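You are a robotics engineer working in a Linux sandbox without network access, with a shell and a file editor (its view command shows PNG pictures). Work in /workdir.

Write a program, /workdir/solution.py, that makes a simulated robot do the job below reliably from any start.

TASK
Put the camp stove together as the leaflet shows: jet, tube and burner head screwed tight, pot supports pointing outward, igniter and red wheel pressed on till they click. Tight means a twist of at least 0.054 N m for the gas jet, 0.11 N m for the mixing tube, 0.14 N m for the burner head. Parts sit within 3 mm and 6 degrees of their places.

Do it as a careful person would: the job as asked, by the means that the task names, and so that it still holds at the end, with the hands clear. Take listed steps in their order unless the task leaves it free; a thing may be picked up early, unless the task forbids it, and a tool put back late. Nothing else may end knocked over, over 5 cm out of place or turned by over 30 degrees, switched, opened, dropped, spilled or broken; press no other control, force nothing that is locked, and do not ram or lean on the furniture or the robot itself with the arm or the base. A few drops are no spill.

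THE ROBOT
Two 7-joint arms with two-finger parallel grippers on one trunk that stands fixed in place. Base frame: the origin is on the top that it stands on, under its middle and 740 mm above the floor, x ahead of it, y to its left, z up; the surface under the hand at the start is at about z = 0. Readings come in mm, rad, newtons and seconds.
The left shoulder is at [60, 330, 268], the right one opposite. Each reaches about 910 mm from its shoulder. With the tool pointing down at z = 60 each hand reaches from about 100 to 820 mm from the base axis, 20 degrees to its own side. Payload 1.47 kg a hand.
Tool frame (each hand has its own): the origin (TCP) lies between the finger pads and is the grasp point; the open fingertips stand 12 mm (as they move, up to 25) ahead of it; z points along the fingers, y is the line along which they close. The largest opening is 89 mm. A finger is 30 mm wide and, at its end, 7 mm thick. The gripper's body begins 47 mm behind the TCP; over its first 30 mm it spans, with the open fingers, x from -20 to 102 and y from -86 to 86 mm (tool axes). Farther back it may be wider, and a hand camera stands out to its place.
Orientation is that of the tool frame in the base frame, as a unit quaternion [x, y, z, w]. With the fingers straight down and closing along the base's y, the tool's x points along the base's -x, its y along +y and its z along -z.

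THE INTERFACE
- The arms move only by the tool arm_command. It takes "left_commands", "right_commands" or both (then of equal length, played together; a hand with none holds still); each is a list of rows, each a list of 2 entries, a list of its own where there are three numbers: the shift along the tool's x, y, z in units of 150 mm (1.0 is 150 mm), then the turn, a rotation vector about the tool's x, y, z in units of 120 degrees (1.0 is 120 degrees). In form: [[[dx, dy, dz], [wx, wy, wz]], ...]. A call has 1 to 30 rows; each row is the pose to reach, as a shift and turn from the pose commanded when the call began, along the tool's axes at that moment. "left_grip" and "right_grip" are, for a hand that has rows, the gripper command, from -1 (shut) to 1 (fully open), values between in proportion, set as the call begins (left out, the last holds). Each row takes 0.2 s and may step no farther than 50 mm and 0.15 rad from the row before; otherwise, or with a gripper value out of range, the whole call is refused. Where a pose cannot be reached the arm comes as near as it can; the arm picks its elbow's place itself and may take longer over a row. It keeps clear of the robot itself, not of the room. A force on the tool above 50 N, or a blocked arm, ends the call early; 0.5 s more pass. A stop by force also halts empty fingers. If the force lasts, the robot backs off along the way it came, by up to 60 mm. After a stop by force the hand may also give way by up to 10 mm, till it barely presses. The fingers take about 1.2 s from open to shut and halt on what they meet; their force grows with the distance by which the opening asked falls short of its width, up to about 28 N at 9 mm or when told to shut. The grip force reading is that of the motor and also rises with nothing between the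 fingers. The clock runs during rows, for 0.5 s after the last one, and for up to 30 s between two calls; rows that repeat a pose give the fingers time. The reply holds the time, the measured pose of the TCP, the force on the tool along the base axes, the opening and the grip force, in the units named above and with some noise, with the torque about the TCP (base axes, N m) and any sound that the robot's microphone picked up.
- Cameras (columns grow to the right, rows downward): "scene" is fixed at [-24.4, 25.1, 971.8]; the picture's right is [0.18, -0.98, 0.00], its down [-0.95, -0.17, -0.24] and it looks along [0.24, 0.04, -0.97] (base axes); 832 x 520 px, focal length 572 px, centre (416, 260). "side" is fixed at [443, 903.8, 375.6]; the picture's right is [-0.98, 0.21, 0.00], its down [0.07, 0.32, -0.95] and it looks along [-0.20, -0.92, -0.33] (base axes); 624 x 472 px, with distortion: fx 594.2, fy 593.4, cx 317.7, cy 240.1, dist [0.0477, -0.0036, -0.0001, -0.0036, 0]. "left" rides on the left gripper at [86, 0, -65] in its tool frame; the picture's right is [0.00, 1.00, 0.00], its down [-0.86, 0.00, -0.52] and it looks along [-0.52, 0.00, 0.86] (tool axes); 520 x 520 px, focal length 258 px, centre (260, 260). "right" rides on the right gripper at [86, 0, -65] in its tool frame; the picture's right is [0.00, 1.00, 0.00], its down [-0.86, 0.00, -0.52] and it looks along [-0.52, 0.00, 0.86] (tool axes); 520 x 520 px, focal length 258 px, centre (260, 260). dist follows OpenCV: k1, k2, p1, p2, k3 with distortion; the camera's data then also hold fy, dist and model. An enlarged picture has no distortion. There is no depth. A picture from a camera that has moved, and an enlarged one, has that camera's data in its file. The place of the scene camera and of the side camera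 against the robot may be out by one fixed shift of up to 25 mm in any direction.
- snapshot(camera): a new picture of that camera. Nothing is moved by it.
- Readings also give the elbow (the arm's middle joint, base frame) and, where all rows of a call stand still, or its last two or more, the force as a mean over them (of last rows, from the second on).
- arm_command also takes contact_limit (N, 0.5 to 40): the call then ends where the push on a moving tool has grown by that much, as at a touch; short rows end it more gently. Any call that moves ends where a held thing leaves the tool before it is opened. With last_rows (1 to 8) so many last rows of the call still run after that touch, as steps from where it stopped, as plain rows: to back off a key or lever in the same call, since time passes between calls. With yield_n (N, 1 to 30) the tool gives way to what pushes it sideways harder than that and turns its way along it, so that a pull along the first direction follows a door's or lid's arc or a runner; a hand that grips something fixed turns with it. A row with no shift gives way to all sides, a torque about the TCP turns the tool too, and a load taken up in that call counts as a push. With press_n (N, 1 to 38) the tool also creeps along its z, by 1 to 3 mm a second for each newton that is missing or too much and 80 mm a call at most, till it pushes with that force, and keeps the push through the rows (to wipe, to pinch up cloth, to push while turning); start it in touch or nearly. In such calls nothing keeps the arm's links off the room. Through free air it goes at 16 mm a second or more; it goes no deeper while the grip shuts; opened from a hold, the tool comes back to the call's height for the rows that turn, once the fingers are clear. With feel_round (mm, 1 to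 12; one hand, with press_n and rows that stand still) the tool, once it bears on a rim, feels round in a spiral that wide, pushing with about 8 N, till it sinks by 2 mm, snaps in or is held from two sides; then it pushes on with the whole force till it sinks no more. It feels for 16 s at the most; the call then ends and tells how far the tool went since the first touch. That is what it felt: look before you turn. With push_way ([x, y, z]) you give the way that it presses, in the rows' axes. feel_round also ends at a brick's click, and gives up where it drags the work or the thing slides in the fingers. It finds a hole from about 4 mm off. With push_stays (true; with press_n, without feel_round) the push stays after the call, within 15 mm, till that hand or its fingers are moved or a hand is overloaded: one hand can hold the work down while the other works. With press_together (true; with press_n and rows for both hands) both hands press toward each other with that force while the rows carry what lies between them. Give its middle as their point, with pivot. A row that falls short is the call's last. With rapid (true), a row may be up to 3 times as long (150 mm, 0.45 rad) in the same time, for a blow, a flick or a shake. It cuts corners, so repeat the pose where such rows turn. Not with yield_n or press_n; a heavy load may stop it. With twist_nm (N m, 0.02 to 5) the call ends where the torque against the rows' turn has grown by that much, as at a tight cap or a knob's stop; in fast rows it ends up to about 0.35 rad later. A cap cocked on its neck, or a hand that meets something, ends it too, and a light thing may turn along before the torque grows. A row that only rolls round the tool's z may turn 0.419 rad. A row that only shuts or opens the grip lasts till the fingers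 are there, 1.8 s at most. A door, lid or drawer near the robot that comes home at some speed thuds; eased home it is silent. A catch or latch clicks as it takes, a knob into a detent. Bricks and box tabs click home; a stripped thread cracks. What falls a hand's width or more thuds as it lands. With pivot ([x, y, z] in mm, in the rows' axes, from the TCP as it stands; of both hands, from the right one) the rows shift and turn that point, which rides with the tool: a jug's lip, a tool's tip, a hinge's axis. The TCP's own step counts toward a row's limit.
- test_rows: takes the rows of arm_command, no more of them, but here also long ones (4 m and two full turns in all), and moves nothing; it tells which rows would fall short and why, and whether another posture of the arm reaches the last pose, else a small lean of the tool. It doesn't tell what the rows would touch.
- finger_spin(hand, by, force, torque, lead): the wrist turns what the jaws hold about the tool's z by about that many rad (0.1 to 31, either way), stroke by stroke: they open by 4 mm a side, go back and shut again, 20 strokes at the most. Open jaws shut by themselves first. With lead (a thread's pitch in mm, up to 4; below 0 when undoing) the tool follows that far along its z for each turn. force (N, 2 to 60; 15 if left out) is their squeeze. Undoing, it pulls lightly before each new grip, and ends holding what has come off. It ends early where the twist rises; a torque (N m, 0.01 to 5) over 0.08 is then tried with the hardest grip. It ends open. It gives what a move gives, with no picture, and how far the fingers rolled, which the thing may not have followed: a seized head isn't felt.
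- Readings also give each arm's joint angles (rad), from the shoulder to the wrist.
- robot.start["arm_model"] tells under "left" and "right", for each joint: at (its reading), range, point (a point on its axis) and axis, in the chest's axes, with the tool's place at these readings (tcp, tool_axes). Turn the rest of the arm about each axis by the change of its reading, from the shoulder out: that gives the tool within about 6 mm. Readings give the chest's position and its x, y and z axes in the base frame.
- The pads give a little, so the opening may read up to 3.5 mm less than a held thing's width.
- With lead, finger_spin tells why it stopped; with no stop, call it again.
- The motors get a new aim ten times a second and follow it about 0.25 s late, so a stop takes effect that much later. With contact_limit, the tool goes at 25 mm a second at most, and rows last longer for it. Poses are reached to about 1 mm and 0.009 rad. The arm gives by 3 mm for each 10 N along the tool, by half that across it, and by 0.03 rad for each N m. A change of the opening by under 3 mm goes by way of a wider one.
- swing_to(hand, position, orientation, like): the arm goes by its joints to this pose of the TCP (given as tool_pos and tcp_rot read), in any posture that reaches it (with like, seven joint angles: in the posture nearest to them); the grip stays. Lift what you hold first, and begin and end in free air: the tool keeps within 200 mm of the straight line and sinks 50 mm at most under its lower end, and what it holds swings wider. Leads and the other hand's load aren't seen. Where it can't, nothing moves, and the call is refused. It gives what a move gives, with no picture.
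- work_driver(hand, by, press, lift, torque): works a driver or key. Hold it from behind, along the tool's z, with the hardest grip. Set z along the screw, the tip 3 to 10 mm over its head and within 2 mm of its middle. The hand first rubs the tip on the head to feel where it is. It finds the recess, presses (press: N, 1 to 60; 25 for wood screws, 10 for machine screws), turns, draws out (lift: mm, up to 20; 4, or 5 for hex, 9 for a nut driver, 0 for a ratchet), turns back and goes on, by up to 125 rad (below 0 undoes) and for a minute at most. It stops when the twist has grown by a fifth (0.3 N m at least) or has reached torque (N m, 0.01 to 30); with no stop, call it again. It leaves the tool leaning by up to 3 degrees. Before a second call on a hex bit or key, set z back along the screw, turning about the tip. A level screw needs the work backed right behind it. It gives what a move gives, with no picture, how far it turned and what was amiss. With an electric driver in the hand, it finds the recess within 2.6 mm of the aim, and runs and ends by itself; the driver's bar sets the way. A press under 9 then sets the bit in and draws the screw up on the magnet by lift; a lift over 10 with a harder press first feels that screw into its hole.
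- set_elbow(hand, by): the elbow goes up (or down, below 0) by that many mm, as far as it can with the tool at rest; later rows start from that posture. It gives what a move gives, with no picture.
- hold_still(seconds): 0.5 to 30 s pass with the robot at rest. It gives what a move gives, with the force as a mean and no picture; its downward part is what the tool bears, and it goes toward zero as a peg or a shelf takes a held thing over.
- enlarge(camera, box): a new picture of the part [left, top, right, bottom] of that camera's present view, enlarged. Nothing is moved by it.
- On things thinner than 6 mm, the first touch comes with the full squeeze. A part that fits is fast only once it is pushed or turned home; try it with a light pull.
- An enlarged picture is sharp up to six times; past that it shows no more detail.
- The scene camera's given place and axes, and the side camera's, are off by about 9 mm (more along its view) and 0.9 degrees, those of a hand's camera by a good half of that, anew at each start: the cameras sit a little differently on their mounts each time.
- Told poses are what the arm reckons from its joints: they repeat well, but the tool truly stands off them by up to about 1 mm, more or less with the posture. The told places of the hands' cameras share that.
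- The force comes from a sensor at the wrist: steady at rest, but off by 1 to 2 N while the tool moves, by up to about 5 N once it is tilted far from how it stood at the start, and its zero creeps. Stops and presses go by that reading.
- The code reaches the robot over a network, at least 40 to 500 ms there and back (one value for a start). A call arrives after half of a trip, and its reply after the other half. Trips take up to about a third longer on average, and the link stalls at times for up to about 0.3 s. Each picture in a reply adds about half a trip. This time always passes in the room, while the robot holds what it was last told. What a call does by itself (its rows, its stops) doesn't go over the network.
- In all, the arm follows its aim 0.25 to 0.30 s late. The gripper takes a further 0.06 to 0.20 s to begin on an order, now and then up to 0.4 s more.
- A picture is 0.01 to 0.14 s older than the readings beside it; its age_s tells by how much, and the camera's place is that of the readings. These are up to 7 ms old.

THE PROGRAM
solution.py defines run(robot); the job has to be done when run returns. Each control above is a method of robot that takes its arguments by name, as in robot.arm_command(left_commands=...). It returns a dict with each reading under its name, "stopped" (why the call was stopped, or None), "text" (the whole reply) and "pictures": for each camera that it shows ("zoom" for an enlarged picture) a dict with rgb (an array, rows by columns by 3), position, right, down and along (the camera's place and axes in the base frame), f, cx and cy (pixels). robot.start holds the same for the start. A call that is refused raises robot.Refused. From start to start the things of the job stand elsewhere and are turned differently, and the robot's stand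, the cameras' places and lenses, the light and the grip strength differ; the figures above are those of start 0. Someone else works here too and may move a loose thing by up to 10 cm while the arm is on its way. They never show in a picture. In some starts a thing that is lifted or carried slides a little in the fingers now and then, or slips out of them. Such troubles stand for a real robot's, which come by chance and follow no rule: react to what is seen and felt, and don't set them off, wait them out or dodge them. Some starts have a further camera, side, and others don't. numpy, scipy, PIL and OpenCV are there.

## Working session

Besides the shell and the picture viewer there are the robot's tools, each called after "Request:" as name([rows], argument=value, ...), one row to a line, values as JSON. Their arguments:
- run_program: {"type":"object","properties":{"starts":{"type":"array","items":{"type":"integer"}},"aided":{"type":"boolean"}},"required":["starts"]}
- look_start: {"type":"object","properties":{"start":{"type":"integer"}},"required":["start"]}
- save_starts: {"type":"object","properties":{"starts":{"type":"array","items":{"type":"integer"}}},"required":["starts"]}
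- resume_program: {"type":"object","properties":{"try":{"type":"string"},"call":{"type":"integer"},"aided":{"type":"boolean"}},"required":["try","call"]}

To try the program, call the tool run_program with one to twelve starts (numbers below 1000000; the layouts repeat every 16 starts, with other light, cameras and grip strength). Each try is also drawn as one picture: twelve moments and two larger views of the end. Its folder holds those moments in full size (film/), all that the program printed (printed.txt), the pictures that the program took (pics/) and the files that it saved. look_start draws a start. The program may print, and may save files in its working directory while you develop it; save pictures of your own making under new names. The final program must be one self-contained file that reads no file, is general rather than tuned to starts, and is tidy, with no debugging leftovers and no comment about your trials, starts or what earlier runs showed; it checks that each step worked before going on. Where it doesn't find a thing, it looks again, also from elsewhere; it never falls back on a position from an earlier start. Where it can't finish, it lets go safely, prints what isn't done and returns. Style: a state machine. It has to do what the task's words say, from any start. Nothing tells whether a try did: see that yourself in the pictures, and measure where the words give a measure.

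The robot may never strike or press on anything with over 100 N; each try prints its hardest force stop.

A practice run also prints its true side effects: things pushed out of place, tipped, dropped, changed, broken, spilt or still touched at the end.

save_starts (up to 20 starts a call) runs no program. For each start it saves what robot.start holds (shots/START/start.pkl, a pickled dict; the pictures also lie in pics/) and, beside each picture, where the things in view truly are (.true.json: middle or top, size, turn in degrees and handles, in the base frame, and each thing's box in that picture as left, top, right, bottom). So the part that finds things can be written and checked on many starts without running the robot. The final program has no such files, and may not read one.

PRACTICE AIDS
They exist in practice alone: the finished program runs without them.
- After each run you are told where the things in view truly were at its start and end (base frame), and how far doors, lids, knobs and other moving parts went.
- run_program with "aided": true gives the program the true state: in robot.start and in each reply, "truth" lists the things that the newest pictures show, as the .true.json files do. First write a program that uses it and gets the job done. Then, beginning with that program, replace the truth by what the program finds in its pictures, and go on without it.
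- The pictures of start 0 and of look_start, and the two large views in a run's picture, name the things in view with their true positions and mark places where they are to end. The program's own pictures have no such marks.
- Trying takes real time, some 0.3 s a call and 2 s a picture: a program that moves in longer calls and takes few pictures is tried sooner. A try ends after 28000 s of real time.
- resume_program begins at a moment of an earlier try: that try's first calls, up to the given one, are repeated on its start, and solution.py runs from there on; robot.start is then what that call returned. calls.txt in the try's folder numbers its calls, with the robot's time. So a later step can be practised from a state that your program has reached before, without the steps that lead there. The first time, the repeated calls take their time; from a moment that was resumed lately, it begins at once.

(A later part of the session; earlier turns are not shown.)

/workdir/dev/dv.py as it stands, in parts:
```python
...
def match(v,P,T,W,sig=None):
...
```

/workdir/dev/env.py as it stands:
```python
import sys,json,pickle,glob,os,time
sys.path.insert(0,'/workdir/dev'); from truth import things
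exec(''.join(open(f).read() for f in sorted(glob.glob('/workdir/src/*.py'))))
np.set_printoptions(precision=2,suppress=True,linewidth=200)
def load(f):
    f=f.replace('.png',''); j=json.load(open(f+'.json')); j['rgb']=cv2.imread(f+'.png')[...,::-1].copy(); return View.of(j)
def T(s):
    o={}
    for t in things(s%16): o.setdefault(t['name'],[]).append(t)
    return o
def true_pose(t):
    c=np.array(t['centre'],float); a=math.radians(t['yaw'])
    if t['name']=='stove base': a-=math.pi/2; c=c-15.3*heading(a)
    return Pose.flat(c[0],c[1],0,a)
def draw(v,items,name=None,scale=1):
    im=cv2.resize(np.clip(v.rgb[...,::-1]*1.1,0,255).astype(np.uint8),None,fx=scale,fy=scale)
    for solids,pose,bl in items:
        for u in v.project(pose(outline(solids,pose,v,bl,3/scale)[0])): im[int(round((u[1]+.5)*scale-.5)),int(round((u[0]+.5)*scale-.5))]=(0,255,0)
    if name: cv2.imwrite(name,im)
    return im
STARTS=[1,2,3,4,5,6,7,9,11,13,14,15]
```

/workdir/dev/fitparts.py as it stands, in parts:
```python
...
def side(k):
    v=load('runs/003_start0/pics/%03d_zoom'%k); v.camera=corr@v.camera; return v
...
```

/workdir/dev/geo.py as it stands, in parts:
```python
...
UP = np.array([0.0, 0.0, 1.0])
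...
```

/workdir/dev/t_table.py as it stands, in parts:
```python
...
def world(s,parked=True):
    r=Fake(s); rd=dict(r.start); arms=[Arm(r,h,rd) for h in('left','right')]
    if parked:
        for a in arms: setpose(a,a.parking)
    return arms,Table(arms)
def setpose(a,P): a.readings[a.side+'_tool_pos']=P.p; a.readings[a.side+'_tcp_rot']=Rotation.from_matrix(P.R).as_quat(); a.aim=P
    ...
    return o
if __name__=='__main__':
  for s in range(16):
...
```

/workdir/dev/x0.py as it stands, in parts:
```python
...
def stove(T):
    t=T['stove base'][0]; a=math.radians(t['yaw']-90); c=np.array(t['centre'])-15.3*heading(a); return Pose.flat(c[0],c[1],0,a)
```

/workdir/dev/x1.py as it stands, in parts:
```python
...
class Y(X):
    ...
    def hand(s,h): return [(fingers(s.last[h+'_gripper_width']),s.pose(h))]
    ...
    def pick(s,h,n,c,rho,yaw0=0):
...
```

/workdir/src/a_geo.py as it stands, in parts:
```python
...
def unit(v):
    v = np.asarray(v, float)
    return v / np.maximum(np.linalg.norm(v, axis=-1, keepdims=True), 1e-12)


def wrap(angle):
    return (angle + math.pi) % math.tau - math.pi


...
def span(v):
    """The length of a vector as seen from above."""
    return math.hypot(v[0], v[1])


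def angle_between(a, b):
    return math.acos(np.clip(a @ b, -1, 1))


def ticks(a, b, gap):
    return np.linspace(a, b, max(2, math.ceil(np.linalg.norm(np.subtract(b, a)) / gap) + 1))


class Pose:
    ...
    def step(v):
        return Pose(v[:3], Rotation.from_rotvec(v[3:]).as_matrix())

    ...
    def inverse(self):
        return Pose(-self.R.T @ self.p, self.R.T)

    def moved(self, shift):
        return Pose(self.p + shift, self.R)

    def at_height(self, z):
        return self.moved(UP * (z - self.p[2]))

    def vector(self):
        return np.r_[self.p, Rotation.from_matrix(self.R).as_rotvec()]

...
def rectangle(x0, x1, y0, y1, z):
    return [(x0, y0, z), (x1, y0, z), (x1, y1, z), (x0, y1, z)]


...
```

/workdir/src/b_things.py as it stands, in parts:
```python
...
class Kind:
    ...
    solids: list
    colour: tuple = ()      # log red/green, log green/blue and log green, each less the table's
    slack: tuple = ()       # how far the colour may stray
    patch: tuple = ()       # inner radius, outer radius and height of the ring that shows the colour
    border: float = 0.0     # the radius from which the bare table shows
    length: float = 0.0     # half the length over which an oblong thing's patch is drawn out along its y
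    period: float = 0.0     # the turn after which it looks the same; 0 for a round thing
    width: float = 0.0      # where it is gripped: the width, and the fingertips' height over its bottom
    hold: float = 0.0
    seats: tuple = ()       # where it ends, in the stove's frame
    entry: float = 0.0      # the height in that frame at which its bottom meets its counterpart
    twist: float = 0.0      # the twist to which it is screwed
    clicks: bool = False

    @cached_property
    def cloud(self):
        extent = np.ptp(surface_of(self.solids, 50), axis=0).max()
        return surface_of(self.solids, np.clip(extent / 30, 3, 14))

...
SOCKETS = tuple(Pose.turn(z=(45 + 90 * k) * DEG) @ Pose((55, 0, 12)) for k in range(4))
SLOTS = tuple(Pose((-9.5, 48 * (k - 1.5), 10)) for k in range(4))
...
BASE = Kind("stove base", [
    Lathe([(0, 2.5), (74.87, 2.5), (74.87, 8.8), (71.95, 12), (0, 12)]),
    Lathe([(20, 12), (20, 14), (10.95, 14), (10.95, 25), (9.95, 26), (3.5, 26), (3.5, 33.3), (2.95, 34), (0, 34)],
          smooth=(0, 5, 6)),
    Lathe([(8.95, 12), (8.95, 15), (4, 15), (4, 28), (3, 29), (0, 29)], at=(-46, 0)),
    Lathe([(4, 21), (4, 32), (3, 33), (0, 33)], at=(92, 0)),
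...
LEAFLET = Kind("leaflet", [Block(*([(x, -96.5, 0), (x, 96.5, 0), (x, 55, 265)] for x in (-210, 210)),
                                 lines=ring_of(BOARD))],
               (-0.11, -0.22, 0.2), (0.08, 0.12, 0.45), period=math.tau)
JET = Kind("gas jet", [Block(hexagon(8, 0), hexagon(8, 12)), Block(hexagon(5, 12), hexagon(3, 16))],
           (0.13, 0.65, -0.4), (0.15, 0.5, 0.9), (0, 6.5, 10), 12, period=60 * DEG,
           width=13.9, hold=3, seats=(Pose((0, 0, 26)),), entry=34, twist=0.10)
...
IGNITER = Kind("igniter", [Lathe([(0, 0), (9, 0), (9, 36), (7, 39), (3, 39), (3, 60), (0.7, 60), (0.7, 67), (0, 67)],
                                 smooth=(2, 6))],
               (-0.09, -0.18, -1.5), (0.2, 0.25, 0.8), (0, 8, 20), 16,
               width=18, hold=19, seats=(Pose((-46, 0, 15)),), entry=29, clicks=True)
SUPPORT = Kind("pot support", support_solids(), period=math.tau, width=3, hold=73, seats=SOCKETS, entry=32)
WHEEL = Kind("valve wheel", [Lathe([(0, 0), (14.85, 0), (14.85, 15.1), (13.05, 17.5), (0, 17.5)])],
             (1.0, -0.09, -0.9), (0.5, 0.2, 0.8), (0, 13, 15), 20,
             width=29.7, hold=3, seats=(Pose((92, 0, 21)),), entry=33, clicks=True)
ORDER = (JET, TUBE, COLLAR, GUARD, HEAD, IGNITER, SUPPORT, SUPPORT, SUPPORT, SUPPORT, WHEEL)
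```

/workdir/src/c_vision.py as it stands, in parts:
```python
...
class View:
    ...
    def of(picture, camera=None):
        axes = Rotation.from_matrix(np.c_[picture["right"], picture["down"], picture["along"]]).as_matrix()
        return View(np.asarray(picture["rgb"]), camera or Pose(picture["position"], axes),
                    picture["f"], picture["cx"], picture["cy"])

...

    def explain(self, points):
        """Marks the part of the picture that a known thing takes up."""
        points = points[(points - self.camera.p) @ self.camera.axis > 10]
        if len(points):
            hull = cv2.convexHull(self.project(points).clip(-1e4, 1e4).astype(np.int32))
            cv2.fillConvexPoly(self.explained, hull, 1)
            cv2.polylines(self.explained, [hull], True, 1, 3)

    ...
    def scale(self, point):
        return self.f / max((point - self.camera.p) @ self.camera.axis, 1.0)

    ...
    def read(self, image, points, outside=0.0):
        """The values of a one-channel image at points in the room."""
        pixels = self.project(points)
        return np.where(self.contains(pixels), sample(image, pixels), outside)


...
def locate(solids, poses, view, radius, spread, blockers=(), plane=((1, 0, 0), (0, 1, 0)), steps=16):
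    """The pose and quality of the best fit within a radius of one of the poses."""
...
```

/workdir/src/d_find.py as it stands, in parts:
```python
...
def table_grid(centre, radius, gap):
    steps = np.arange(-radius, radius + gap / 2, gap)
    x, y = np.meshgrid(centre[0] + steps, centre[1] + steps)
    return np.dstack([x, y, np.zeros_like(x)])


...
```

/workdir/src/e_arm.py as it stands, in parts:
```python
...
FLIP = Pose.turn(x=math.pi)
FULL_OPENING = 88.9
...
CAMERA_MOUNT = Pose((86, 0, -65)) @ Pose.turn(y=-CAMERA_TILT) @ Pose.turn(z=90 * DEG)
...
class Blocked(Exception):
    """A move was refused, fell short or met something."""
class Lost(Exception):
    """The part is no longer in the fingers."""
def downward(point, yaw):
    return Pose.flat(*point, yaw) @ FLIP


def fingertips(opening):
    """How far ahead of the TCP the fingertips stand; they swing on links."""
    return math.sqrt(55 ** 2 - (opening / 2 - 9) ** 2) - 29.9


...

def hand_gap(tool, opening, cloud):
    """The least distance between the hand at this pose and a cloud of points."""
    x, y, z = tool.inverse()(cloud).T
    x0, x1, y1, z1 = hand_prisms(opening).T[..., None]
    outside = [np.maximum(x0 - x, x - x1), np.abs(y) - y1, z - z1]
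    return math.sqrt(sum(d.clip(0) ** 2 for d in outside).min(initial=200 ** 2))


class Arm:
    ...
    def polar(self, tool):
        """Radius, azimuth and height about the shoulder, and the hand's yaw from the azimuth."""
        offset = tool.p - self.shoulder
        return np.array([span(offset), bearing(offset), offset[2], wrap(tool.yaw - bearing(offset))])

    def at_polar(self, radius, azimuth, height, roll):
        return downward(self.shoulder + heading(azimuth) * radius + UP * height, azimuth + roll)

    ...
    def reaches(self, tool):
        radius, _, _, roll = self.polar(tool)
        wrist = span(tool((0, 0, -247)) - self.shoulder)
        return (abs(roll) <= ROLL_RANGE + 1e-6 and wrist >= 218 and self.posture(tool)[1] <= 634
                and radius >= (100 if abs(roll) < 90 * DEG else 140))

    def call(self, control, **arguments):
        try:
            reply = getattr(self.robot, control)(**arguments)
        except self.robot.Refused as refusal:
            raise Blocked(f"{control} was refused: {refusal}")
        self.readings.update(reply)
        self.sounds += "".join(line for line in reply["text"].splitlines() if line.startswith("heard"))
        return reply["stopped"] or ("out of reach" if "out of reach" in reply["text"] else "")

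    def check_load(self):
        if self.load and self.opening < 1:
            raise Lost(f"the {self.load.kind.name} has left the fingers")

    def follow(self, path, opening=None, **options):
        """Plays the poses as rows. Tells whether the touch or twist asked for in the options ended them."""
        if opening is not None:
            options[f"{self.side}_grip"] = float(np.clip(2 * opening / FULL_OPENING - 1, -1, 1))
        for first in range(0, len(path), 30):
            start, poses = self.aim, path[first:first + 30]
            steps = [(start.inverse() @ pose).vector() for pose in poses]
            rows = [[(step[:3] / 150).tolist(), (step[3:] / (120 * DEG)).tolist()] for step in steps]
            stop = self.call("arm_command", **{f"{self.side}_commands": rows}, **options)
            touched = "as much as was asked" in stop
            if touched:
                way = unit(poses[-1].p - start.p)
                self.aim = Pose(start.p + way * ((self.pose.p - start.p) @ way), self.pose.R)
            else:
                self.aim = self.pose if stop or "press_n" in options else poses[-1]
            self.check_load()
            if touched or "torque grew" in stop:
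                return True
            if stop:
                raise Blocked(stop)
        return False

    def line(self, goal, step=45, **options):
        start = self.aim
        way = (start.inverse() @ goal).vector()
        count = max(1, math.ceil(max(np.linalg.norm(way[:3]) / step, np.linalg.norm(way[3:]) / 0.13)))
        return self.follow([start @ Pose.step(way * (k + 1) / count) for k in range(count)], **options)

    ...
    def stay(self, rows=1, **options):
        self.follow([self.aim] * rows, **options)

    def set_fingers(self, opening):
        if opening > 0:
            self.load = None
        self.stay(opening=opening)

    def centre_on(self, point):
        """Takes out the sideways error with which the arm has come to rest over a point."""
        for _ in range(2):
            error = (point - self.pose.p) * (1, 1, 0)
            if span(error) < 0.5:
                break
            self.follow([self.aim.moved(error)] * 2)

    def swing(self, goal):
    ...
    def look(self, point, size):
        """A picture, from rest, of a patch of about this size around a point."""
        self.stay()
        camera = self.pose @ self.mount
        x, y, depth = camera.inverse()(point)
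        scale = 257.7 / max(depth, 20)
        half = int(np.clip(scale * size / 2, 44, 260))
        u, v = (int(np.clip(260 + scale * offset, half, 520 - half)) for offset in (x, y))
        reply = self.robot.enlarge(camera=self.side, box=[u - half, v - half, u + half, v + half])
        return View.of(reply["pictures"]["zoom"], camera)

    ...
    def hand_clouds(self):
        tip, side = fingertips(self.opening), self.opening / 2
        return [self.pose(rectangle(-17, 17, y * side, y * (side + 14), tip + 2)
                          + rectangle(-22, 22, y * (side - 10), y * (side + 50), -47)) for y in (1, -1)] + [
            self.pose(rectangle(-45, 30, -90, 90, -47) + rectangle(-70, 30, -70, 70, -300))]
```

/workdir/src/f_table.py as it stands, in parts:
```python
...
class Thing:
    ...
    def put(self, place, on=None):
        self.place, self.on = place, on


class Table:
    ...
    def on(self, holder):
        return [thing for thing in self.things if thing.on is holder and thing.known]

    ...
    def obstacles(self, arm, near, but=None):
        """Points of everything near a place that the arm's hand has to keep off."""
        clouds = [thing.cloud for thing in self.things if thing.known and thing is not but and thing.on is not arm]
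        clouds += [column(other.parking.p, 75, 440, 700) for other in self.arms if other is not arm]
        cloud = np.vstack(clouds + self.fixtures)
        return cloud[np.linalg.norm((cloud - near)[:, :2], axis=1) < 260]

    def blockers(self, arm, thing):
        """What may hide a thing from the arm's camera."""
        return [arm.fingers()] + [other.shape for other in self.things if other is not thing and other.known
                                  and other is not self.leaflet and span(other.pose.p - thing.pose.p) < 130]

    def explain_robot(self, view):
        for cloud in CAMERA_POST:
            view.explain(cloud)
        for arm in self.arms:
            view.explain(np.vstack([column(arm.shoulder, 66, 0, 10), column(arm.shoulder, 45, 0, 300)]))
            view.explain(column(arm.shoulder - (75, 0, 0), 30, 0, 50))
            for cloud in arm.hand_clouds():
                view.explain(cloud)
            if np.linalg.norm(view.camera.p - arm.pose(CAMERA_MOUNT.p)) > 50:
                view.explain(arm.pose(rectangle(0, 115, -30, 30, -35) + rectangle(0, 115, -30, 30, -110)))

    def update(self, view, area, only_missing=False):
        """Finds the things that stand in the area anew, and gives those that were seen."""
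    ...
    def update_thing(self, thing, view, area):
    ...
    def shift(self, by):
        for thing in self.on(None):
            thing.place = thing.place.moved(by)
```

View /tmp/m.png

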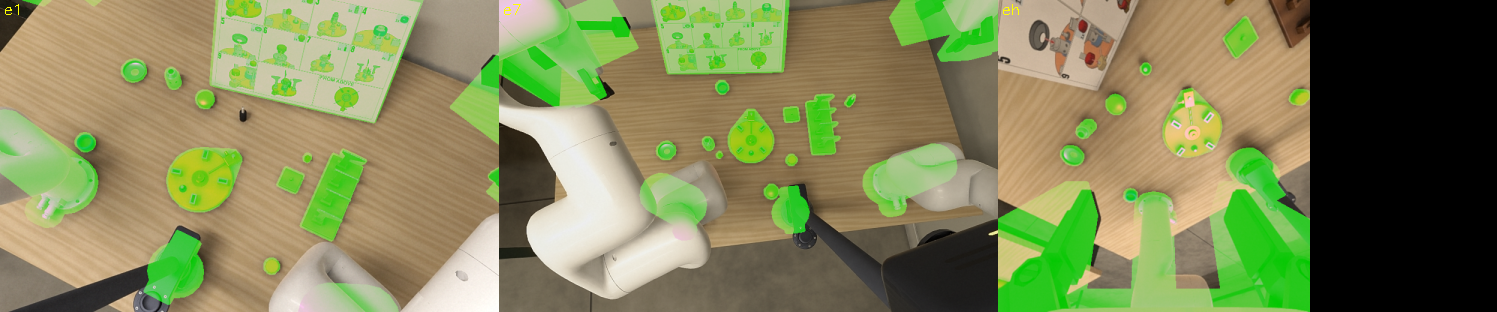

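```bash
cd /workdir; python - <<'E'
p='src/c_vision.py'; s=open(p).read()
s=s.replace('''    def explain(self, points):
        """Marks the part of the picture that a known thing takes up."""''','''    def explain(self, points, margin=0.0):
        """Marks the part of the picture that a known thing takes up."""''').replace("cv2.polylines(self.explained, [hull], True, 1, 3)","cv2.polylines(self.explained, [hull], True, 1, 3 + int(min(2 * margin * self.scale(points.mean(0)), 200)))")
open(p,'w').write(s)
p='src/f_table.py'; s=open(p).read()
s=s.replace('''            for cloud in arm.hand_clouds():
                view.explain(cloud)
            if np.linalg.norm(view.camera.p - arm.pose(CAMERA_MOUNT.p)) > 50:
                view.explain(arm.pose(rectangle(0, 115, -30, 30, -35) + rectangle(0, 115, -30, 30, -110)))
''','''            clouds = arm.hand_clouds() + [thing.cloud for thing in self.on(arm)]
            if np.linalg.norm(view.camera.p - arm.pose(CAMERA_MOUNT.p)) < 50:
                for cloud in clouds:
                    view.explain(cloud)
            else:
                view.explain(np.vstack([*clouds, arm.pose(rectangle(60, 110, -20, 20, -47))]), margin=45)
''')
s=s.replace('''    def blockers(self''','''    def backdrop(self):
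        """Points of the leaflet, and of the wall that may stand right behind it."""
        wall = [(x, 105, z) for x in ticks(-900, 900, 50) for z in ticks(100, 700, 50)]
        return self.leaflet.pose(np.vstack([LEAFLET.cloud, wall])) if self.leaflet.known else np.zeros((0, 3))

    def blockers(self''')
open(p,'w').write(s)
p='src/e_arm.py'; s=open(p).read()
s=s.replace('''def hand_gap(tool, opening, cloud):
    """The least distance between the hand at this pose and a cloud of points."""''','''def hand_gaps(tool, opening, cloud):
    """The distance between each piece of the hand at this pose and a cloud of points."""''').replace("return math.sqrt(sum(d.clip(0) ** 2 for d in outside).min(initial=200 ** 2))","return np.sqrt(sum(d.clip(0) ** 2 for d in outside).min(1, initial=60 ** 2))")
s=s.replace('''        return reply["stopped"] or ("out of reach" if "out of reach" in reply["text"] else "")
''','''        return reply["stopped"] or ""
''').replace('''    def check_load(self):
        if self.load and self.opening < 1:
            raise Lost(f"the {self.load.kind.name} has left the fingers")
''','''    def check_move(self, trouble):
        if not trouble and np.linalg.norm((self.aim.inverse() @ self.pose).vector() * (1, 1, 1, 70, 70, 70)) > 7:
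            trouble, self.aim = "the arm fell short", self.pose
        if self.load and (self.opening < 1 or "left the" in trouble):
            raise Lost(f"the {self.load.kind.name} has left the fingers")
        if trouble:
            raise Blocked(trouble)
''').replace('''            self.check_load()
            if touched or "torque grew" in stop:
                return True
            if stop:
                raise Blocked(stop)
''','''            asked_for = touched or "torque grew" in stop
            self.check_move("" if asked_for else stop)
            if asked_for:
                return True
''').replace('''        self.check_load()
        if stop:
            raise Blocked(stop)
''','''        self.check_move(stop)
''').replace('''(self.opening < 1 or "left the" in trouble)''','self.opening < 1')
open(p,'w').write(s)
p='src/b_things.py'; s=open(p).read()
s=s.replace("    hold: float = 0.0\n","    hold: float = 0.0\n    hold_x: float = 0.0\n").replace("width=3, hold=73, seats=SOCKETS","width=3, hold=73, hold_x=5, seats=SOCKETS")
open(p,'w').write(s)
E
cat > src/g_plan.py <<'E'
# ---------------------------------------------------------------- choosing grips, ways and places

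FLYING_GAP = 155        # under the hand or its load, on the way
PICK_PLAY = 14          # how much wider than a part the fingers open to take it, and to let it go
RELEASE_PLAY = 8


@dataclass
class Pick:
    cost: float
    arm: Arm
    tool: Pose


@dataclass
class Target:
    cost: float
    holder: Thing           # None for the table
    seat: Pose
    entry: float            # how far over its seat the part meets the holder

    @property
    def pose(self):
        return self.holder.pose @ self.seat if self.holder else self.seat


def grip_on(kind, yaw=0.0, lean=0.0, offset=0.0):
    """The tool in the frame of the part that it grips; the part lies at the offset along the tool's x."""
    height = max(kind.hold, 2 + (15 - abs(offset)) * abs(math.sin(lean)))
    return (Pose.flat(kind.hold_x, 0, height, yaw) @ FLIP @ Pose.turn(y=lean)
            @ Pose((-offset, 0, -fingertips(kind.width))))


def grip_yaws(kind):
    if kind is JET:
        return np.arange(30, 360, 60) * DEG
    return np.arange(0, 360, 180 if kind is SUPPORT else 15) * DEG


def backed_off(tool, kind):
    """The pose from which a part is looked at and taken."""
    return tool @ Pose((0, 0, kind.hold - kind.height - 22))


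class Planner:
    def __init__(self, table):
        self.table = table
        self.failed = []

    def strain(self, arm, tool, opening, cloud):
        """How awkward a pose of the hand is; infinite where it is out of reach or in the way of something."""
        if not arm.reaches(tool) or not arm.reaches(tool.at_height(tool.p[2] + 150)):
            return math.inf
        gaps = hand_gaps(tool, opening, cloud)
        if gaps[:3].min() < 1.5 or gaps[3:].min() < 5:
            return math.inf
        radius, _, _, roll = arm.polar(tool)
        failures = sum(other is arm and span(pose.p - tool.p) < 40 and np.trace(pose.R.T @ tool.R) > 2.97
                       for other, pose in self.failed)
        others_base = min(span(tool.p - other.shoulder) for other in self.table.arms if other is not arm)
        return (np.sum(20 / gaps) + 0.3 * abs(roll) + max(0, radius - 560, 260 - radius) / 30
                + max(0, 260 - others_base) / 6 + 40 * failures)

    @staticmethod
    def hidden(tool, point, cloud):
        eye = tool(CAMERA_MOUNT.p)
        way = unit(eye - point)
        along = (cloud - point) @ way
        return bool(np.any((along > 10) & (np.linalg.norm(cloud - point - np.outer(along, way), axis=1) < 16)))

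    def best_pick(self, parts, active):
        picks = [(pick, part) for part in parts for arm in self.table.arms for pick in self.picks(part, arm, active)]
        return min(picks, key=lambda item: item[0].cost, default=(None, None))

    def picks(self, part, arm, active):
        kind = part.kind
        cloud = self.table.obstacles(arm, part.pose.p, but=part)
        styles = [(0, 0), *((0, x) for x in (-5, 5) if kind is IGNITER)]
        styles += [(lean * DEG, 0 if kind is SUPPORT else -6 * np.sign(lean)) for lean in (-12, 12, -24, 24)]
        found = []
        for lean, offset in styles:
            onward = {}
            for yaw in grip_yaws(kind):
                grip = grip_on(kind, yaw, lean, offset)
                tool = part.pose @ grip
                cost = self.strain(arm, tool, kind.width + PICK_PLAY, cloud) + abs(lean) / (3 * DEG) + abs(offset) / 9
                if cost >= min((pick.cost for pick in found), default=math.inf):
                    continue
                key = yaw if kind is SUPPORT else 0
                if key not in onward:
                    target = self.best_seat(part, arm, grip.inverse())
                    onward[key] = target.cost if target else math.inf if kind is SUPPORT else 60
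                cost += onward[key] + 4 * self.hidden(backed_off(tool, kind), part.middle, cloud)
                cost += angle_between(tool.R[:, 0], arm.aim.R[:, 0]) + span(tool.p - arm.aim.p) / 400 if arm is active else 6
                found += [Pick(cost, arm, tool)] * (cost < math.inf)
        return found

    def free_arc(self, part, arm):
        """The least and most roll between which the hand can turn a part on its thread."""
        kind, seat = part.kind, self.table.base.pose @ part.kind.seats[0]
        cloud = self.table.obstacles(arm, seat.p, but=part)
        radius, azimuth, height, _ = arm.polar(seat @ grip_on(kind))
        best, run = [], []
        for roll in np.arange(-160, 161, 10) * DEG:
            tool = arm.at_polar(radius, azimuth, height, roll)
            gaps = hand_gaps(tool, kind.width + RELEASE_PLAY, cloud)
            run = run + [roll] if arm.reaches(tool) and gaps[:3].min() > 1.5 and gaps[3:].min() > 8 else []
            best = max(best, run, key=len)
        return (best[0], best[-1]) if len(best) > 13 else None

    def best_seat(self, part, arm, held):
        """The best way to bring the part, held like this, to its place on the stove."""
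        kind, base = part.kind, self.table.base
        cloud = self.table.obstacles(arm, base.pose.p, but=part)
        arc = self.free_arc(part, arm) if kind.twist else (-math.pi, math.pi)
        if arc is None:
            return None
        if kind is SUPPORT:
            seats = [seat for seat in SOCKETS
                     if all(span(other.place.p - seat.p) > 10 for other in self.table.on(base) if other is not part)]
        else:
            seats = [kind.seats[0] @ Pose.turn(z=yaw * DEG) for yaw in range(0, 360, 15)]
        targets = []
        for seat in seats:
            tool = base.pose @ seat @ held.inverse()
            roll = arm.polar(tool)[3]
            cost = self.strain(arm, tool, kind.width + RELEASE_PLAY, cloud)
            if kind.twist:
                cost += 0.6 * (arc[1] - roll) + 15 / (arc[1] - arc[0])
            if cost < math.inf and arc[0] <= roll <= arc[1]:
                targets.append(Target(cost, base, seat, kind.entry - seat.p[2]))
        return min(targets, key=lambda target: target.cost, default=None)

    def best_stopover(self, part, arm, overview):
        """The best place to put the part down at, so that it can be taken anew by either hand."""
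        table, kind = self.table, part.kind
        if kind is SUPPORT:
            places = [(table.rest, slot, 18) for slot in SLOTS
                      if all(span(other.place.p - slot.p) > 10 for other in table.on(table.rest))]
        else:
            things = np.vstack([thing.cloud for thing in table.things if thing.known and thing is not part])
            spots = [spot for spot in table_grid(table.base.pose.p, 330, 30).reshape(-1, 3)
                     if all(260 < span(spot - other.shoulder) < 620 for other in table.arms) and span(spot) > 160
                     and np.linalg.norm((things - spot)[:, :2], axis=1).min() > kind.size / 2 + 35
                     and overview.read(overview.bare, table_grid(spot, 40, 10)).mean() > 0.8]
            spots.sort(key=lambda spot: span(spot - arm.aim.p))
            places = [(None, Pose.flat(*spot, yaw * DEG), 0) for spot in spots[:10] for yaw in range(0, 360, 30)]
        targets = [Target(0, *place) for place in places]
        for target in targets:
            tool = target.pose @ part.place.inverse()
            target.cost = span(tool.p - arm.aim.p) / 60 + self.strain(
                arm, tool, kind.width + RELEASE_PLAY, table.obstacles(arm, tool.p, but=part))
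        return min((target for target in targets if target.cost < math.inf), key=lambda t: t.cost, default=None)

    def route(self, arm, goal):
        """Poses high over the table through which the arm can swing to the goal without meeting the leaflet."""
        hang = max([25] + [arm.pose.p[2] - thing.cloud[:, 2].min() for thing in self.table.on(arm)])
        backdrop = self.table.backdrop()

        def gap(tool):
            return hand_gaps(tool.moved(UP * (10 - hang)), 60, backdrop).min()

        for level in (FLYING_GAP + hang, 325 + hang):
            first, last = (pose.at_height(max(level, pose.p[2])) for pose in (arm.aim, goal))
            needed = min(30, gap(first), gap(last)) - 3
            for limit in (math.inf, 450, 350, 260):
                ends = [arm.polar(first), arm.polar(last)]
                stops = [np.r_[limit, end[1:]] for end in ends if end[0] > limit + 20]
                way = [ends[0], *stops, ends[1]]
                if all(gap(arm.at_polar(*(a + (b - a) * t))) >= needed
                       for a, b in zip(way, way[1:]) for t in np.linspace(0.1, 0.9, 9)):
                    return [first, *(arm.at_polar(*stop) for stop in stops), last]
        raise Blocked("no way past the leaflet")

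    def lookouts(self, near):
        """Poses from which the hands' cameras see the table, the nearest to a place first."""
        backdrop = self.table.backdrop()
        poses = [(arm, arm.at_polar(radius, arm.outward * azimuth * DEG, 330, 0)) for arm in self.table.arms
                 for radius, azimuths in ((280, (-85, -35, 15)), (500, (-70, -40, -10, 15))) for azimuth in azimuths]
        safe = [(arm, pose) for arm, pose in poses if hand_gaps(pose.at_height(0), 90, backdrop).min() > 20]
        return sorted(safe, key=lambda item: span(item[1].p - near))


E
cat > src/h_job.py <<'E'
# ---------------------------------------------------------------- the job

PITCH = 1.5
THREAD_TURN = 3 * math.tau
FREE_TURN = 930 * DEG       # so far a thread runs without any resistance
TIGHTENING_ROOM = 45 * DEG
GOOD_FIT = 0.5
STATES_PER_STEP = 60


class State(Enum):
    SURVEY = auto()
    CALIBRATE = auto()
    NEXT = auto()
    SEARCH = auto()
    APPROACH = auto()
    AIM = auto()
    GRASP = auto()
    CARRY = auto()
    LOWER = auto()
    SCREW = auto()
    PRESS = auto()
    CHECK = auto()
    RECOVER = auto()
    INSPECT = auto()
    DONE = auto()
    GIVE_UP = auto()


def good_fit(kind, quality):
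    """The ribs of the wheel blur its outline, so less of it can match."""
    return quality > (0.7 * GOOD_FIT if kind is WHEEL else GOOD_FIT)


class Job:
    def __init__(self, robot):
        self.robot = robot
        readings = dict(robot.start)
        self.arms = [Arm(robot, side, readings) for side in ("left", "right")]
        self.table = Table(self.arms)
        self.planner = Planner(self.table)
        self.uncalibrated = list(self.arms)
        self.scene_shift = np.zeros(3)
        self.overview = None
        self.arm = self.arms[0]
        self.part = self.pick = self.target = self.goal = None
        self.last_seen = WORK_AREA[0]
        self.turned = 0.0
        self.fastened = False
        self.effort = 0

    def run(self):
        state = State.SURVEY
        while state not in (State.DONE, State.GIVE_UP):
            self.effort += 1
            try:
                state = getattr(self, state.name.lower())() if self.effort <= STATES_PER_STEP else State.GIVE_UP
            except (Blocked, Lost) as trouble:
                print(f"{state.name.lower()}: {trouble}")
                if isinstance(trouble, Blocked) and self.goal:
                    self.planner.failed.append((self.arm, self.goal))
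                state = State.RECOVER
        self.finish()

    # ---- moving

    def use(self, arm):
        for other in self.arms:
            if other is not arm:
                self.park(other)
        self.arm = arm

    def park(self, arm):
        if not arm.parked:
            self.fly(arm, arm.parking)
            arm.parked = True

    def fly(self, arm, goal, **options):
        way = (arm.aim.inverse() @ goal).vector()
        top = max(arm.aim.p[2], goal.p[2])
        if span(goal.p - arm.aim.p) < (60 if arm.aim.p[2] > FLYING_GAP + 20 else 15) and np.linalg.norm(way[3:]) < 0.6:
            corner = (goal if goal.p[2] < top else arm.aim).at_height(top)
            if span(goal.p - arm.aim.p) > 3 and abs(goal.p[2] - arm.aim.p[2]) > 10:
                arm.line(corner)
        else:
            first, *others = self.planner.route(arm, goal)
            if first.p[2] > arm.aim.p[2] + 1:
                arm.line(first)
            for pose in others:
                arm.swing(pose)
        if options or np.linalg.norm((arm.aim.inverse() @ goal).vector()) > 1e-3:
            arm.line(goal, **options)
        arm.parked = False

    def withdraw(self, distance):
        self.arm.line(self.arm.aim @ Pose((0, 0, -distance)), step=20)

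    # ---- looking

    def look_around(self, point, radius=150):
        return self.table.update(self.arm.look(point, 2.4 * radius), (point, radius))

    def look_from_above(self, only_missing):
        for arm in self.arms:
            self.park(arm)
        self.overview = View.of(self.robot.snapshot(camera="scene")["pictures"]["scene"])
        self.overview.camera = self.overview.camera.moved(self.scene_shift)
        self.table.update(self.overview, WORK_AREA, only_missing)

    def measure_holder(self, holder):
        """Measures where the base or the rest stands; False if it isn't where it was."""
        flat = Pose.flat(*holder.pose.p[:2], 0, holder.pose.yaw)
        view = self.arm.look(holder.middle, holder.kind.size + 30)
        spread = (5, 5, 1.5, 0.004, 0.004, 0.2) if holder is self.table.base else (5, 5, 0, 0, 0, 0.1)
        pose, quality = locate(holder.kind.solids, [flat @ Pose.turn(z=a * DEG) for a in (0, -4, 4)], view, 8, spread,
                               self.table.blockers(self.arm, holder))
        if quality > GOOD_FIT:
            holder.place = pose
        return quality > GOOD_FIT

    def measure_part(self, part, poses, radius, spread, **options):
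        view = self.arm.look(poses[0](part.kind.middle), 1.2 * part.kind.size + 3 * radius)
        pose, quality = locate(part.kind.solids, poses, view, radius, spread, self.table.blockers(self.arm, part),
                               **options)
        return pose if good_fit(part.kind, quality) else None

    def measure_load(self):
        """Measures how the part sits in the fingers, which may have let it slide; False if it can't be made out."""
        arm, part = self.arm, self.part
        plane = (arm.pose.R[:, 0], arm.pose.R[:, 2])
        spread = (0.6, 0.6, 5, 0.01, 0.03, 0.03) if part.kind is SUPPORT else (
            4, 4, 4, 0.03, 0.03, 0.03 * bool(part.kind.period))
        pose = self.measure_part(part, [part.pose], 4, spread, plane=plane)
        if pose is None:
            swung = [arm.pose @ Pose.turn(y=a * DEG) @ part.place for a in (0, -8, 8, -16, 16, -24, 24)]
            pose = self.measure_part(part, [pose.moved(-14 * UP) for pose in swung], 20, spread, plane=plane)
        if pose is not None:
            part.place = arm.pose.inverse() @ pose
        return pose is not None

    def measure_fitted(self, part):
        """Where the part is against its seat on the stove, or None if it doesn't show there."""
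        kind, base = part.kind, self.table.base
        seat = min(kind.seats, key=lambda seat: span(seat.p - part.place.p))
        turns = [Pose()] if kind is SUPPORT else kind.turns(6 * DEG)
        spread = (1, 1, 1, 0.03, 0.03, 0.05) if kind is SUPPORT else (0.7, 0.7, 4, 0.01, 0.01, 0.3 * bool(kind.period))
        poses = [base.pose @ seat @ Pose((0, 0, z)) @ turn for z in (0, *ticks(2, kind.entry - seat.p[2], 2))
                 for turn in turns]
        pose = self.measure_part(part, poses, 1.5, spread)
        if pose is None:
            return None
        part.put(base.pose.inverse() @ pose, base)
        return seat.inverse() @ part.place

    # ---- the states

    def survey(self):
        self.look_from_above(only_missing=False)
        return State.CALIBRATE if self.table.base.known else State.SEARCH

    def calibrate(self):
        """Finds how a hand's camera really sits, from three views of the stove base."""
        base = self.table.base
        self.use(self.uncalibrated[0])
        arm, sights = self.arm, []
        radius, azimuth, _, _ = arm.polar(base.pose)
        views = [arm.at_polar(np.clip(radius, 230, 660), azimuth, 140, roll * DEG) for roll in (110, 0, -110)]
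        self.fly(arm, views[0].at_height(200))
        from_afar = base.pose.p
        if not self.table.update_thing(base, arm.look(base.pose.p, 400), (base.pose.p, 130)):
            base.place = None
            return State.SEARCH
        for tool in views:
            if hand_gaps(tool, FULL_OPENING, self.table.obstacles(arm, tool.p)).min() < 15:
                tool = tool.at_height(240)
            arm.line(tool.moved(UP * (tool.p[2] - tool.p[2])) if tool is views[0] else
                     Pose(tool.p, arm.aim.R)) if np.linalg.norm(tool.p - arm.aim.p) > 1 else None
            if sights:
                arm.roll(110 * DEG)
            view = arm.look(base.middle, 230)
            nearer = unit(view.camera.p - base.pose.p)
            pose, quality = locate(BASE.solids, [base.pose.moved(nearer * d) for d in range(-24, 25, 4)], view, 14,
                                   (20, 20, 10, 0.02, 0.02, 0.2), self.table.blockers(arm, base), steps=22)
            if quality < GOOD_FIT:
                return State.CALIBRATE
            sights.append((arm.pose, view.camera.inverse() @ pose))

        def misfit(x):
            back = Pose.flat(x[6], x[7], 0, x[8]).inverse()
            errors = [(back @ tool @ CAMERA_MOUNT @ Pose.step(x[:6]) @ seen).vector() for tool, seen in sights]
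            return np.r_[np.ravel(np.multiply(errors, (1, 1, 1, 100, 100, 100))), x[:6] * (0.03, 0.03, 0.03, 20, 20, 20)]

        fit = least_squares(misfit, np.r_[np.zeros(6), base.pose.p[:2], base.pose.yaw])
        if np.abs(fit.fun[:-6]).max() > 1.2:
            return State.CALIBRATE
        arm.mount = CAMERA_MOUNT @ Pose.step(fit.x[:6])
        measured = Pose.flat(fit.x[6], fit.x[7], 0, fit.x[8])
        if len(self.uncalibrated) == len(self.arms) and span(measured.p - from_afar) < 50:
            self.scene_shift = measured.p - from_afar
            self.table.shift(self.scene_shift)
        base.place = measured
        self.uncalibrated.remove(arm)
        return State.NEXT

    def next(self):
        if not self.table.base.known:
            return State.SEARCH
        if self.uncalibrated:
            return State.CALIBRATE
        waiting = self.waiting()
        if not waiting:
            return State.INSPECT
        if not any(part.known for part in waiting):
            return State.SEARCH
        return State.APPROACH

    def waiting(self):
        """The parts of the leaflet's first step that isn't done."""
        for kind in ORDER:
            parts = [thing for thing in self.table.things if thing.kind is kind and not thing.done]
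            if parts:
                return parts
        return []

    def search(self):
        def found():
            return self.table.base.known and (self.uncalibrated or any(part.known for part in self.waiting()))

        self.look_from_above(only_missing=True)
        for arm, pose in self.planner.lookouts(self.last_seen):
            if found():
                break
            self.use(arm)
            self.goal = pose
            self.fly(arm, pose, opening=FULL_OPENING)
            self.table.update(arm.look(pose.at_height(0).p, 700), (pose.at_height(0).p, 330), only_missing=True)
        self.effort += 0 if found() else STATES_PER_STEP // 3
        return State.NEXT

    def plan_pick(self, parts):
        self.pick, self.part = self.planner.best_pick(parts, self.arm)
        if self.pick is None:
            self.effort += STATES_PER_STEP // 6
            raise Blocked(f"no grip on the {parts[0].kind.name} is within reach")
        self.goal = self.pick.tool

    def approach(self):
        self.plan_pick([part for part in self.waiting() if part.known])
        self.use(self.pick.arm)
        part = self.part
        self.fly(self.arm, backed_off(self.pick.tool, part.kind).at_height(200), opening=FULL_OPENING)
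        standing = part.on or part
        self.last_seen = standing.pose.p
        if standing not in self.look_around(standing.pose.p):
            print(f"the {standing.kind.name} isn't where it was")
            standing.place = None
            return State.NEXT
        return State.AIM

    def aim(self):
        self.plan_pick([self.part])
        self.use(self.pick.arm)
        arm, part, kind = self.arm, self.part, self.part.kind
        self.fly(arm, backed_off(self.pick.tool, kind), opening=kind.width + PICK_PLAY + 6 * (kind is SUPPORT))
        if part.on:
            pose = self.measure_holder(part.on) and self.measure_part(part, [part.pose], 3, (1, 1, 0.5, 0.03, 0.03, 0.05))
        else:
            pose = self.measure_part(part, [part.pose @ turn for turn in kind.turns(6 * DEG)], 8,
                                     (5, 5, 0, 0, 0, 0.3 * bool(kind.period)))
        if not pose:
            self.planner.failed.append((arm, self.pick.tool))
            return State.APPROACH
        part.place = part.on.pose.inverse() @ pose if part.on else pose
        self.plan_pick([part])
        way = (arm.aim.inverse() @ backed_off(self.pick.tool, kind)).vector()
        near = self.pick.arm is arm and np.linalg.norm(way[:3]) < 15 and np.linalg.norm(way[3:]) < 0.6
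        return State.GRASP if near else State.AIM

    def grasp(self):
        arm, part, tool = self.arm, self.part, self.pick.tool
        arm.line(backed_off(tool, part.kind) @ Pose((0, 0, 16)))
        if arm.line(tool, step=10, contact_limit=8):
            raise Blocked(f"the fingers met something on the way to the {part.kind.name}")
        arm.centre_on(tool.p)
        arm.set_fingers(0)
        if not -min(3.5, part.kind.width - 1) < arm.opening - part.kind.width < 3:
            raise Blocked(f"the fingers didn't shut on the {part.kind.name}")
        held = arm.pose.inverse() @ part.pose
        part.put(held.moved((0, -held((part.kind.hold_x, 0, part.kind.hold))[1], 0)), arm)
        arm.load = part
        arm.line(arm.aim.moved(UP * 30), step=6)
        self.measure_load()
        return State.CARRY

    def carry(self):
        arm, part, table = self.arm, self.part, self.table
        self.target = target = (self.planner.best_seat(part, arm, part.place)
                                or self.planner.best_stopover(part, arm, self.overview))
        if target is None:
            return State.GIVE_UP
        self.goal = tool = target.pose @ part.place.inverse()
        top = max(thing.cloud[:, 2].max() for thing in [target.holder, *table.on(target.holder)]) if target.holder else 20
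        self.fly(arm, tool.moved(UP * (top + 18 - target.pose.p[2])))
        if not self.measure_load():
            self.target = self.planner.best_stopover(part, arm, self.overview)
            return State.CARRY if self.target is None else State.LOWER
        return State.LOWER if target.holder is None or self.measure_holder(target.holder) else self.find_holder_again()

    def find_holder_again(self):
        holder = self.target.holder
        print(f"the {holder.kind.name} isn't where it was")
        self.arm.line(self.arm.aim.at_height(250))
        self.look_around(holder.pose.p)
        return State.CARRY

    def lower(self):
        arm, part, kind, target = self.arm, self.part, self.part.kind, self.target

        def seated_tool():
            tool = target.pose @ part.place.inverse()
            if angle_between(tool.axis, arm.aim.axis) < 1.5 * DEG:
                tool = Pose(R=(Pose.turn(z=wrap(tool.yaw - arm.aim.yaw)) @ arm.aim).R)
                tool = tool.moved(target.pose((0, 0, target.entry)) - UP * target.entry - tool(part.place.p))
            return tool

        self.goal = tool = seated_tool()
        if span(tool.p - arm.aim.p) > 15:
            self.fly(arm, tool.at_height(max(arm.aim.p[2], tool.p[2] + 60)))
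        over = tool.moved(UP * (target.entry + 8))
        if arm.aim.p[2] - over.p[2] > 25:
            arm.line(over.at_height(arm.aim.p[2]))
            if arm.line(over, step=10, contact_limit=6):
                raise Blocked(f"the {kind.name} met something on the way down")
            if target.holder and not self.measure_holder(target.holder):
                return self.find_holder_again()
            tool = seated_tool()
        arm.line(tool.moved(UP * (target.entry + 4)))
        arm.centre_on(tool.p)
        arm.sounds = ""
        arm.line(arm.aim.at_height(tool.p[2] - 2.5), step=2, contact_limit=4)
        short = arm.pose.p[2] - tool.p[2]
        on_stove = target.holder is self.table.base
        resting = on_stove * (THREAD_TURN / math.tau * PITCH if kind.twist else target.entry if kind.clicks else 0)
        if target.holder and short > resting + 2:
            print(f"the {kind.name} doesn't go in: {short:.1f} mm short")
            arm.line(arm.aim.moved(UP * (target.entry + 15 - short)), step=5)
            return State.CARRY
        self.turned, self.fastened = 0.0, not (kind.twist or kind.clicks)
        if on_stove and kind.clicks and angle_between(arm.aim.axis, -UP) < 3 * DEG:
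            return State.PRESS
        self.let_go(target.seat.moved(UP * max(resting, 0)), target.holder)
        if on_stove:
            return State.SCREW if kind.twist else State.PRESS if kind.clicks else State.CHECK
        self.withdraw(kind.height - kind.hold + 22)
        return State.NEXT

    def let_go(self, place, holder):
        self.part.put(place, holder)
        self.arm.set_fingers(self.arm.opening + RELEASE_PLAY)
        self.arm.aim = self.arm.pose

    def take_hold(self, roll=None):
        """Grips the part where it sits on the stove, from straight above and at the given roll."""
        arm, part = self.arm, self.part
        centre = part.pose((0, 0, part.kind.hold)) + UP * fingertips(part.kind.width)
        if part.kind is IGNITER:
            centre += unit((centre - self.table.base.pose.p) * (1, 1, 0)) * 5
        if arm.line(downward(centre, arm.aim.yaw), step=10, contact_limit=8):
            raise Blocked(f"the fingers met something beside the {part.kind.name}")
        if roll is not None:
            arm.roll(arm.polar(arm.aim)[3] - roll)
        arm.centre_on(centre)
        slack = arm.twist
        arm.set_fingers(0)
        if abs(arm.opening - part.kind.width) > 3.5:
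            raise Blocked(f"the fingers didn't shut on the {part.kind.name}")
        return slack

    def wind(self, angle, step, **options):
        """Turns the part on its thread and keeps track of it; tells whether the twist has risen."""
        arm, part = self.arm, self.part
        before = arm.polar(arm.pose)[3]
        stopped = arm.roll(angle, step, **options)
        turned = before - arm.polar(arm.pose)[3]
        self.turned += turned
        height = max(THREAD_TURN - self.turned, 0) / math.tau * PITCH
        part.place = Pose.flat(0, 0, part.kind.seats[0].p[2] + height, part.place.yaw - turned)
        return stopped

    def screw(self):
        arm, part, kind = self.arm, self.part, self.part.kind
        arc = self.planner.free_arc(part, arm)
        if arc is None:
            raise Blocked(f"no room to turn the {kind.name}")

        def room():
            return arm.polar(arm.pose)[3] - arc[0]

        snug = False
        while self.turned < THREAD_TURN + 2 * math.tau:
            start = arc[1]
            if kind is JET:
                start -= (arm.polar(arm.pose)[1] + start - part.pose.yaw - 30 * DEG) % (60 * DEG)
            slack = self.take_hold(start)
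            if not snug and self.turned < FREE_TURN - 0.3:
                snug = self.wind(min(room(), FREE_TURN - self.turned), 0.41, press_n=3, twist_nm=0.09)
            if not snug and room() > TIGHTENING_ROOM + 0.2:
                snug = self.wind(room() - TIGHTENING_ROOM, 0.1, press_n=7, twist_nm=0.07)
            while snug and room() > 0.1 and not self.fastened:
                self.wind(0.1, 0.035, pause=2, press_n=8)
                self.fastened = arm.twist - slack >= kind.twist
            if self.fastened:
                print(f"{kind.name}: {arm.twist - slack:.2f} N m after {self.turned / math.tau:.2f} turns")
            self.let_go(part.place, part.on)
            if self.fastened:
                break
        return State.CHECK

    def press(self):
        arm, part, kind = self.arm, self.part, self.part.kind
        if not arm.load:
            self.take_hold()
        start = arm.pose.p[2]
        for force in (16, 20):
            if "snap" not in arm.sounds:
                arm.stay(8, press_n=force)
        self.fastened = "snap" in arm.sounds
        if arm.load and start - arm.pose.p[2] < 3:
            print(f"the {kind.name} doesn't go on")
            arm.line(arm.aim.moved(UP * 20), step=5)
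            return State.CARRY
        self.let_go(self.target.seat, self.table.base)
        return State.CHECK

    def check(self):
        arm, part, kind = self.arm, self.part, self.part.kind
        self.withdraw(max(0, part.cloud[:, 2].max() + 47 - arm.aim.p[2]))
        arm.set_fingers(FULL_OPENING) if arm.aim.p[2] > 130 else None
        self.measure_holder(self.table.base)
        error = self.measure_fitted(part)
        if error is None:
            print(f"the {kind.name} doesn't show in its place")
            self.last_seen = part.pose.p
            part.put(None)
            return State.NEXT
        print(f"{kind.name}: {error.p[2]:.1f} mm high, {span(error.p):.1f} mm aside, "
              f"{angle_between(error.axis, UP) / DEG:.1f} degrees")
        if self.in_place(error) and self.fastened:
            part.done, self.effort, self.planner.failed = True, 0, []
            return State.NEXT
        self.fastened, self.turned = False, max(self.turned, FREE_TURN)
        return State.SCREW if kind.twist else State.PRESS if kind.clicks else State.AIM

    @staticmethod
    def in_place(error):
        return np.linalg.norm(error.p) < 2.5 and angle_between(error.axis, UP) < 4 * DEG

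    def recover(self):
        """Gets the hand clear after a trouble, and sees what has become of the part."""
        arm, part = self.arm, self.part
        self.goal = None
        if arm.load and arm.opening < 1:
            self.last_seen = arm.pose.at_height(0).p
            arm.load = None
            part.put(None)
        if not arm.load and arm.opening < FULL_OPENING - 20:
            arm.set_fingers(max(arm.opening, part.kind.width if part else 0) + RELEASE_PLAY)
        if arm.aim.p[2] < 200:
            arm.line(arm.aim.at_height(200), step=20)
        if arm.load:
            return State.CARRY
        if part and part.place is None:
            arm.set_fingers(FULL_OPENING)
            self.look_around(self.last_seen, 200)
        elif part and part.on is self.table.base and not part.done:
            return State.CHECK
        return State.NEXT if self.overview else State.SURVEY

    def inspect(self):
        for arm in self.arms:
            self.park(arm)
        return State.DONE

    def finish(self):
        left = [thing.kind.name for kind in dict.fromkeys(ORDER) for thing in self.table.things
                if thing.kind is kind and not thing.done]
        print("Not done: " + ", ".join(left) if left else "The stove is put together.")


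def run(robot):
    Job(robot).run()
E
cat > dev/t_plan.py <<'E'
exec(open('/workdir/dev/t_table.py').read().split("if __name__")[0])
def truthworld(s):
    arms,tb=world(s); t=T(s)
    for th in tb.things:
        if th.on is None: th.place=true_pose(t[th.kind.name][0])
    return arms,tb
if __name__=='__main__':
  for s in map(int,sys.argv[1:]) if sys.argv[1:] else range(16):
    arms,tb=truthworld(s); pl=Planner(tb); act=arms[0]; o=f'{s:2}'; t0=time.time()
    for kind in ORDER:
        parts=[x for x in tb.things if x.kind is kind and not x.done]
        pk,part=pl.best_pick(parts,act)
        if pk is None: o+=f' |{kind.name[-4:]} NONE'; part=parts[0]; part.done=True; part.put(kind.seats[len(parts)-1],tb.base); continue
        act=pk.arm; H=pk.tool.inverse()@part.pose; tg=pl.best_seat(part,act,H)
        lean=angle_between(pk.tool.axis,-UP)/DEG
        g1=hand_gaps(pk.tool,kind.width+14,tb.obstacles(act,pk.tool.p,part)).min()
        o+=f' |{kind.name[-4:]} {act.side[0]}'+(f'/{lean:.0f}' if lean>3 else '')+f' {pk.cost:.0f}'+(f' g{g1:.0f}' if g1<8 else '')
        if tg is None: o+=' RELAY'
        elif kind.twist:
            a=pl.free_arc(part,act)
            if a[1]-a[0]<5.5: o+=f' arc{(a[1]-a[0])/DEG:.0f}'
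        if tg:
            setpose(act,pk.tool); n=len(pl.route(act,tg.pose@H.inverse())); o+='*'*(n-2); setpose(act,(tg.pose@H.inverse()))
        part.put(tg.seat if tg else kind.seats[0],tb.base); part.done=True
    print(o,'%.1fs'%(time.time()-t0))
E
export OMP_NUM_THREADS=1 OPENBLAS_NUM_THREADS=1; time python dev/t_plan.py
```

```text
Traceback (most recent call last):
  File "/workdir/dev/t_plan.py", line 12, in <module>
    pk,part=pl.best_pick(parts,act)
            ~~~~~~~~~~~~^^^^^^^^^^^
  File "<string>", line 973, in best_pick
  File "<string>", line 996, in picks
TypeError: can't multiply sequence by non-int of type 'numpy.bool'

real	0m0.626s
user	0m0.426s
sys	0m0.083s
```

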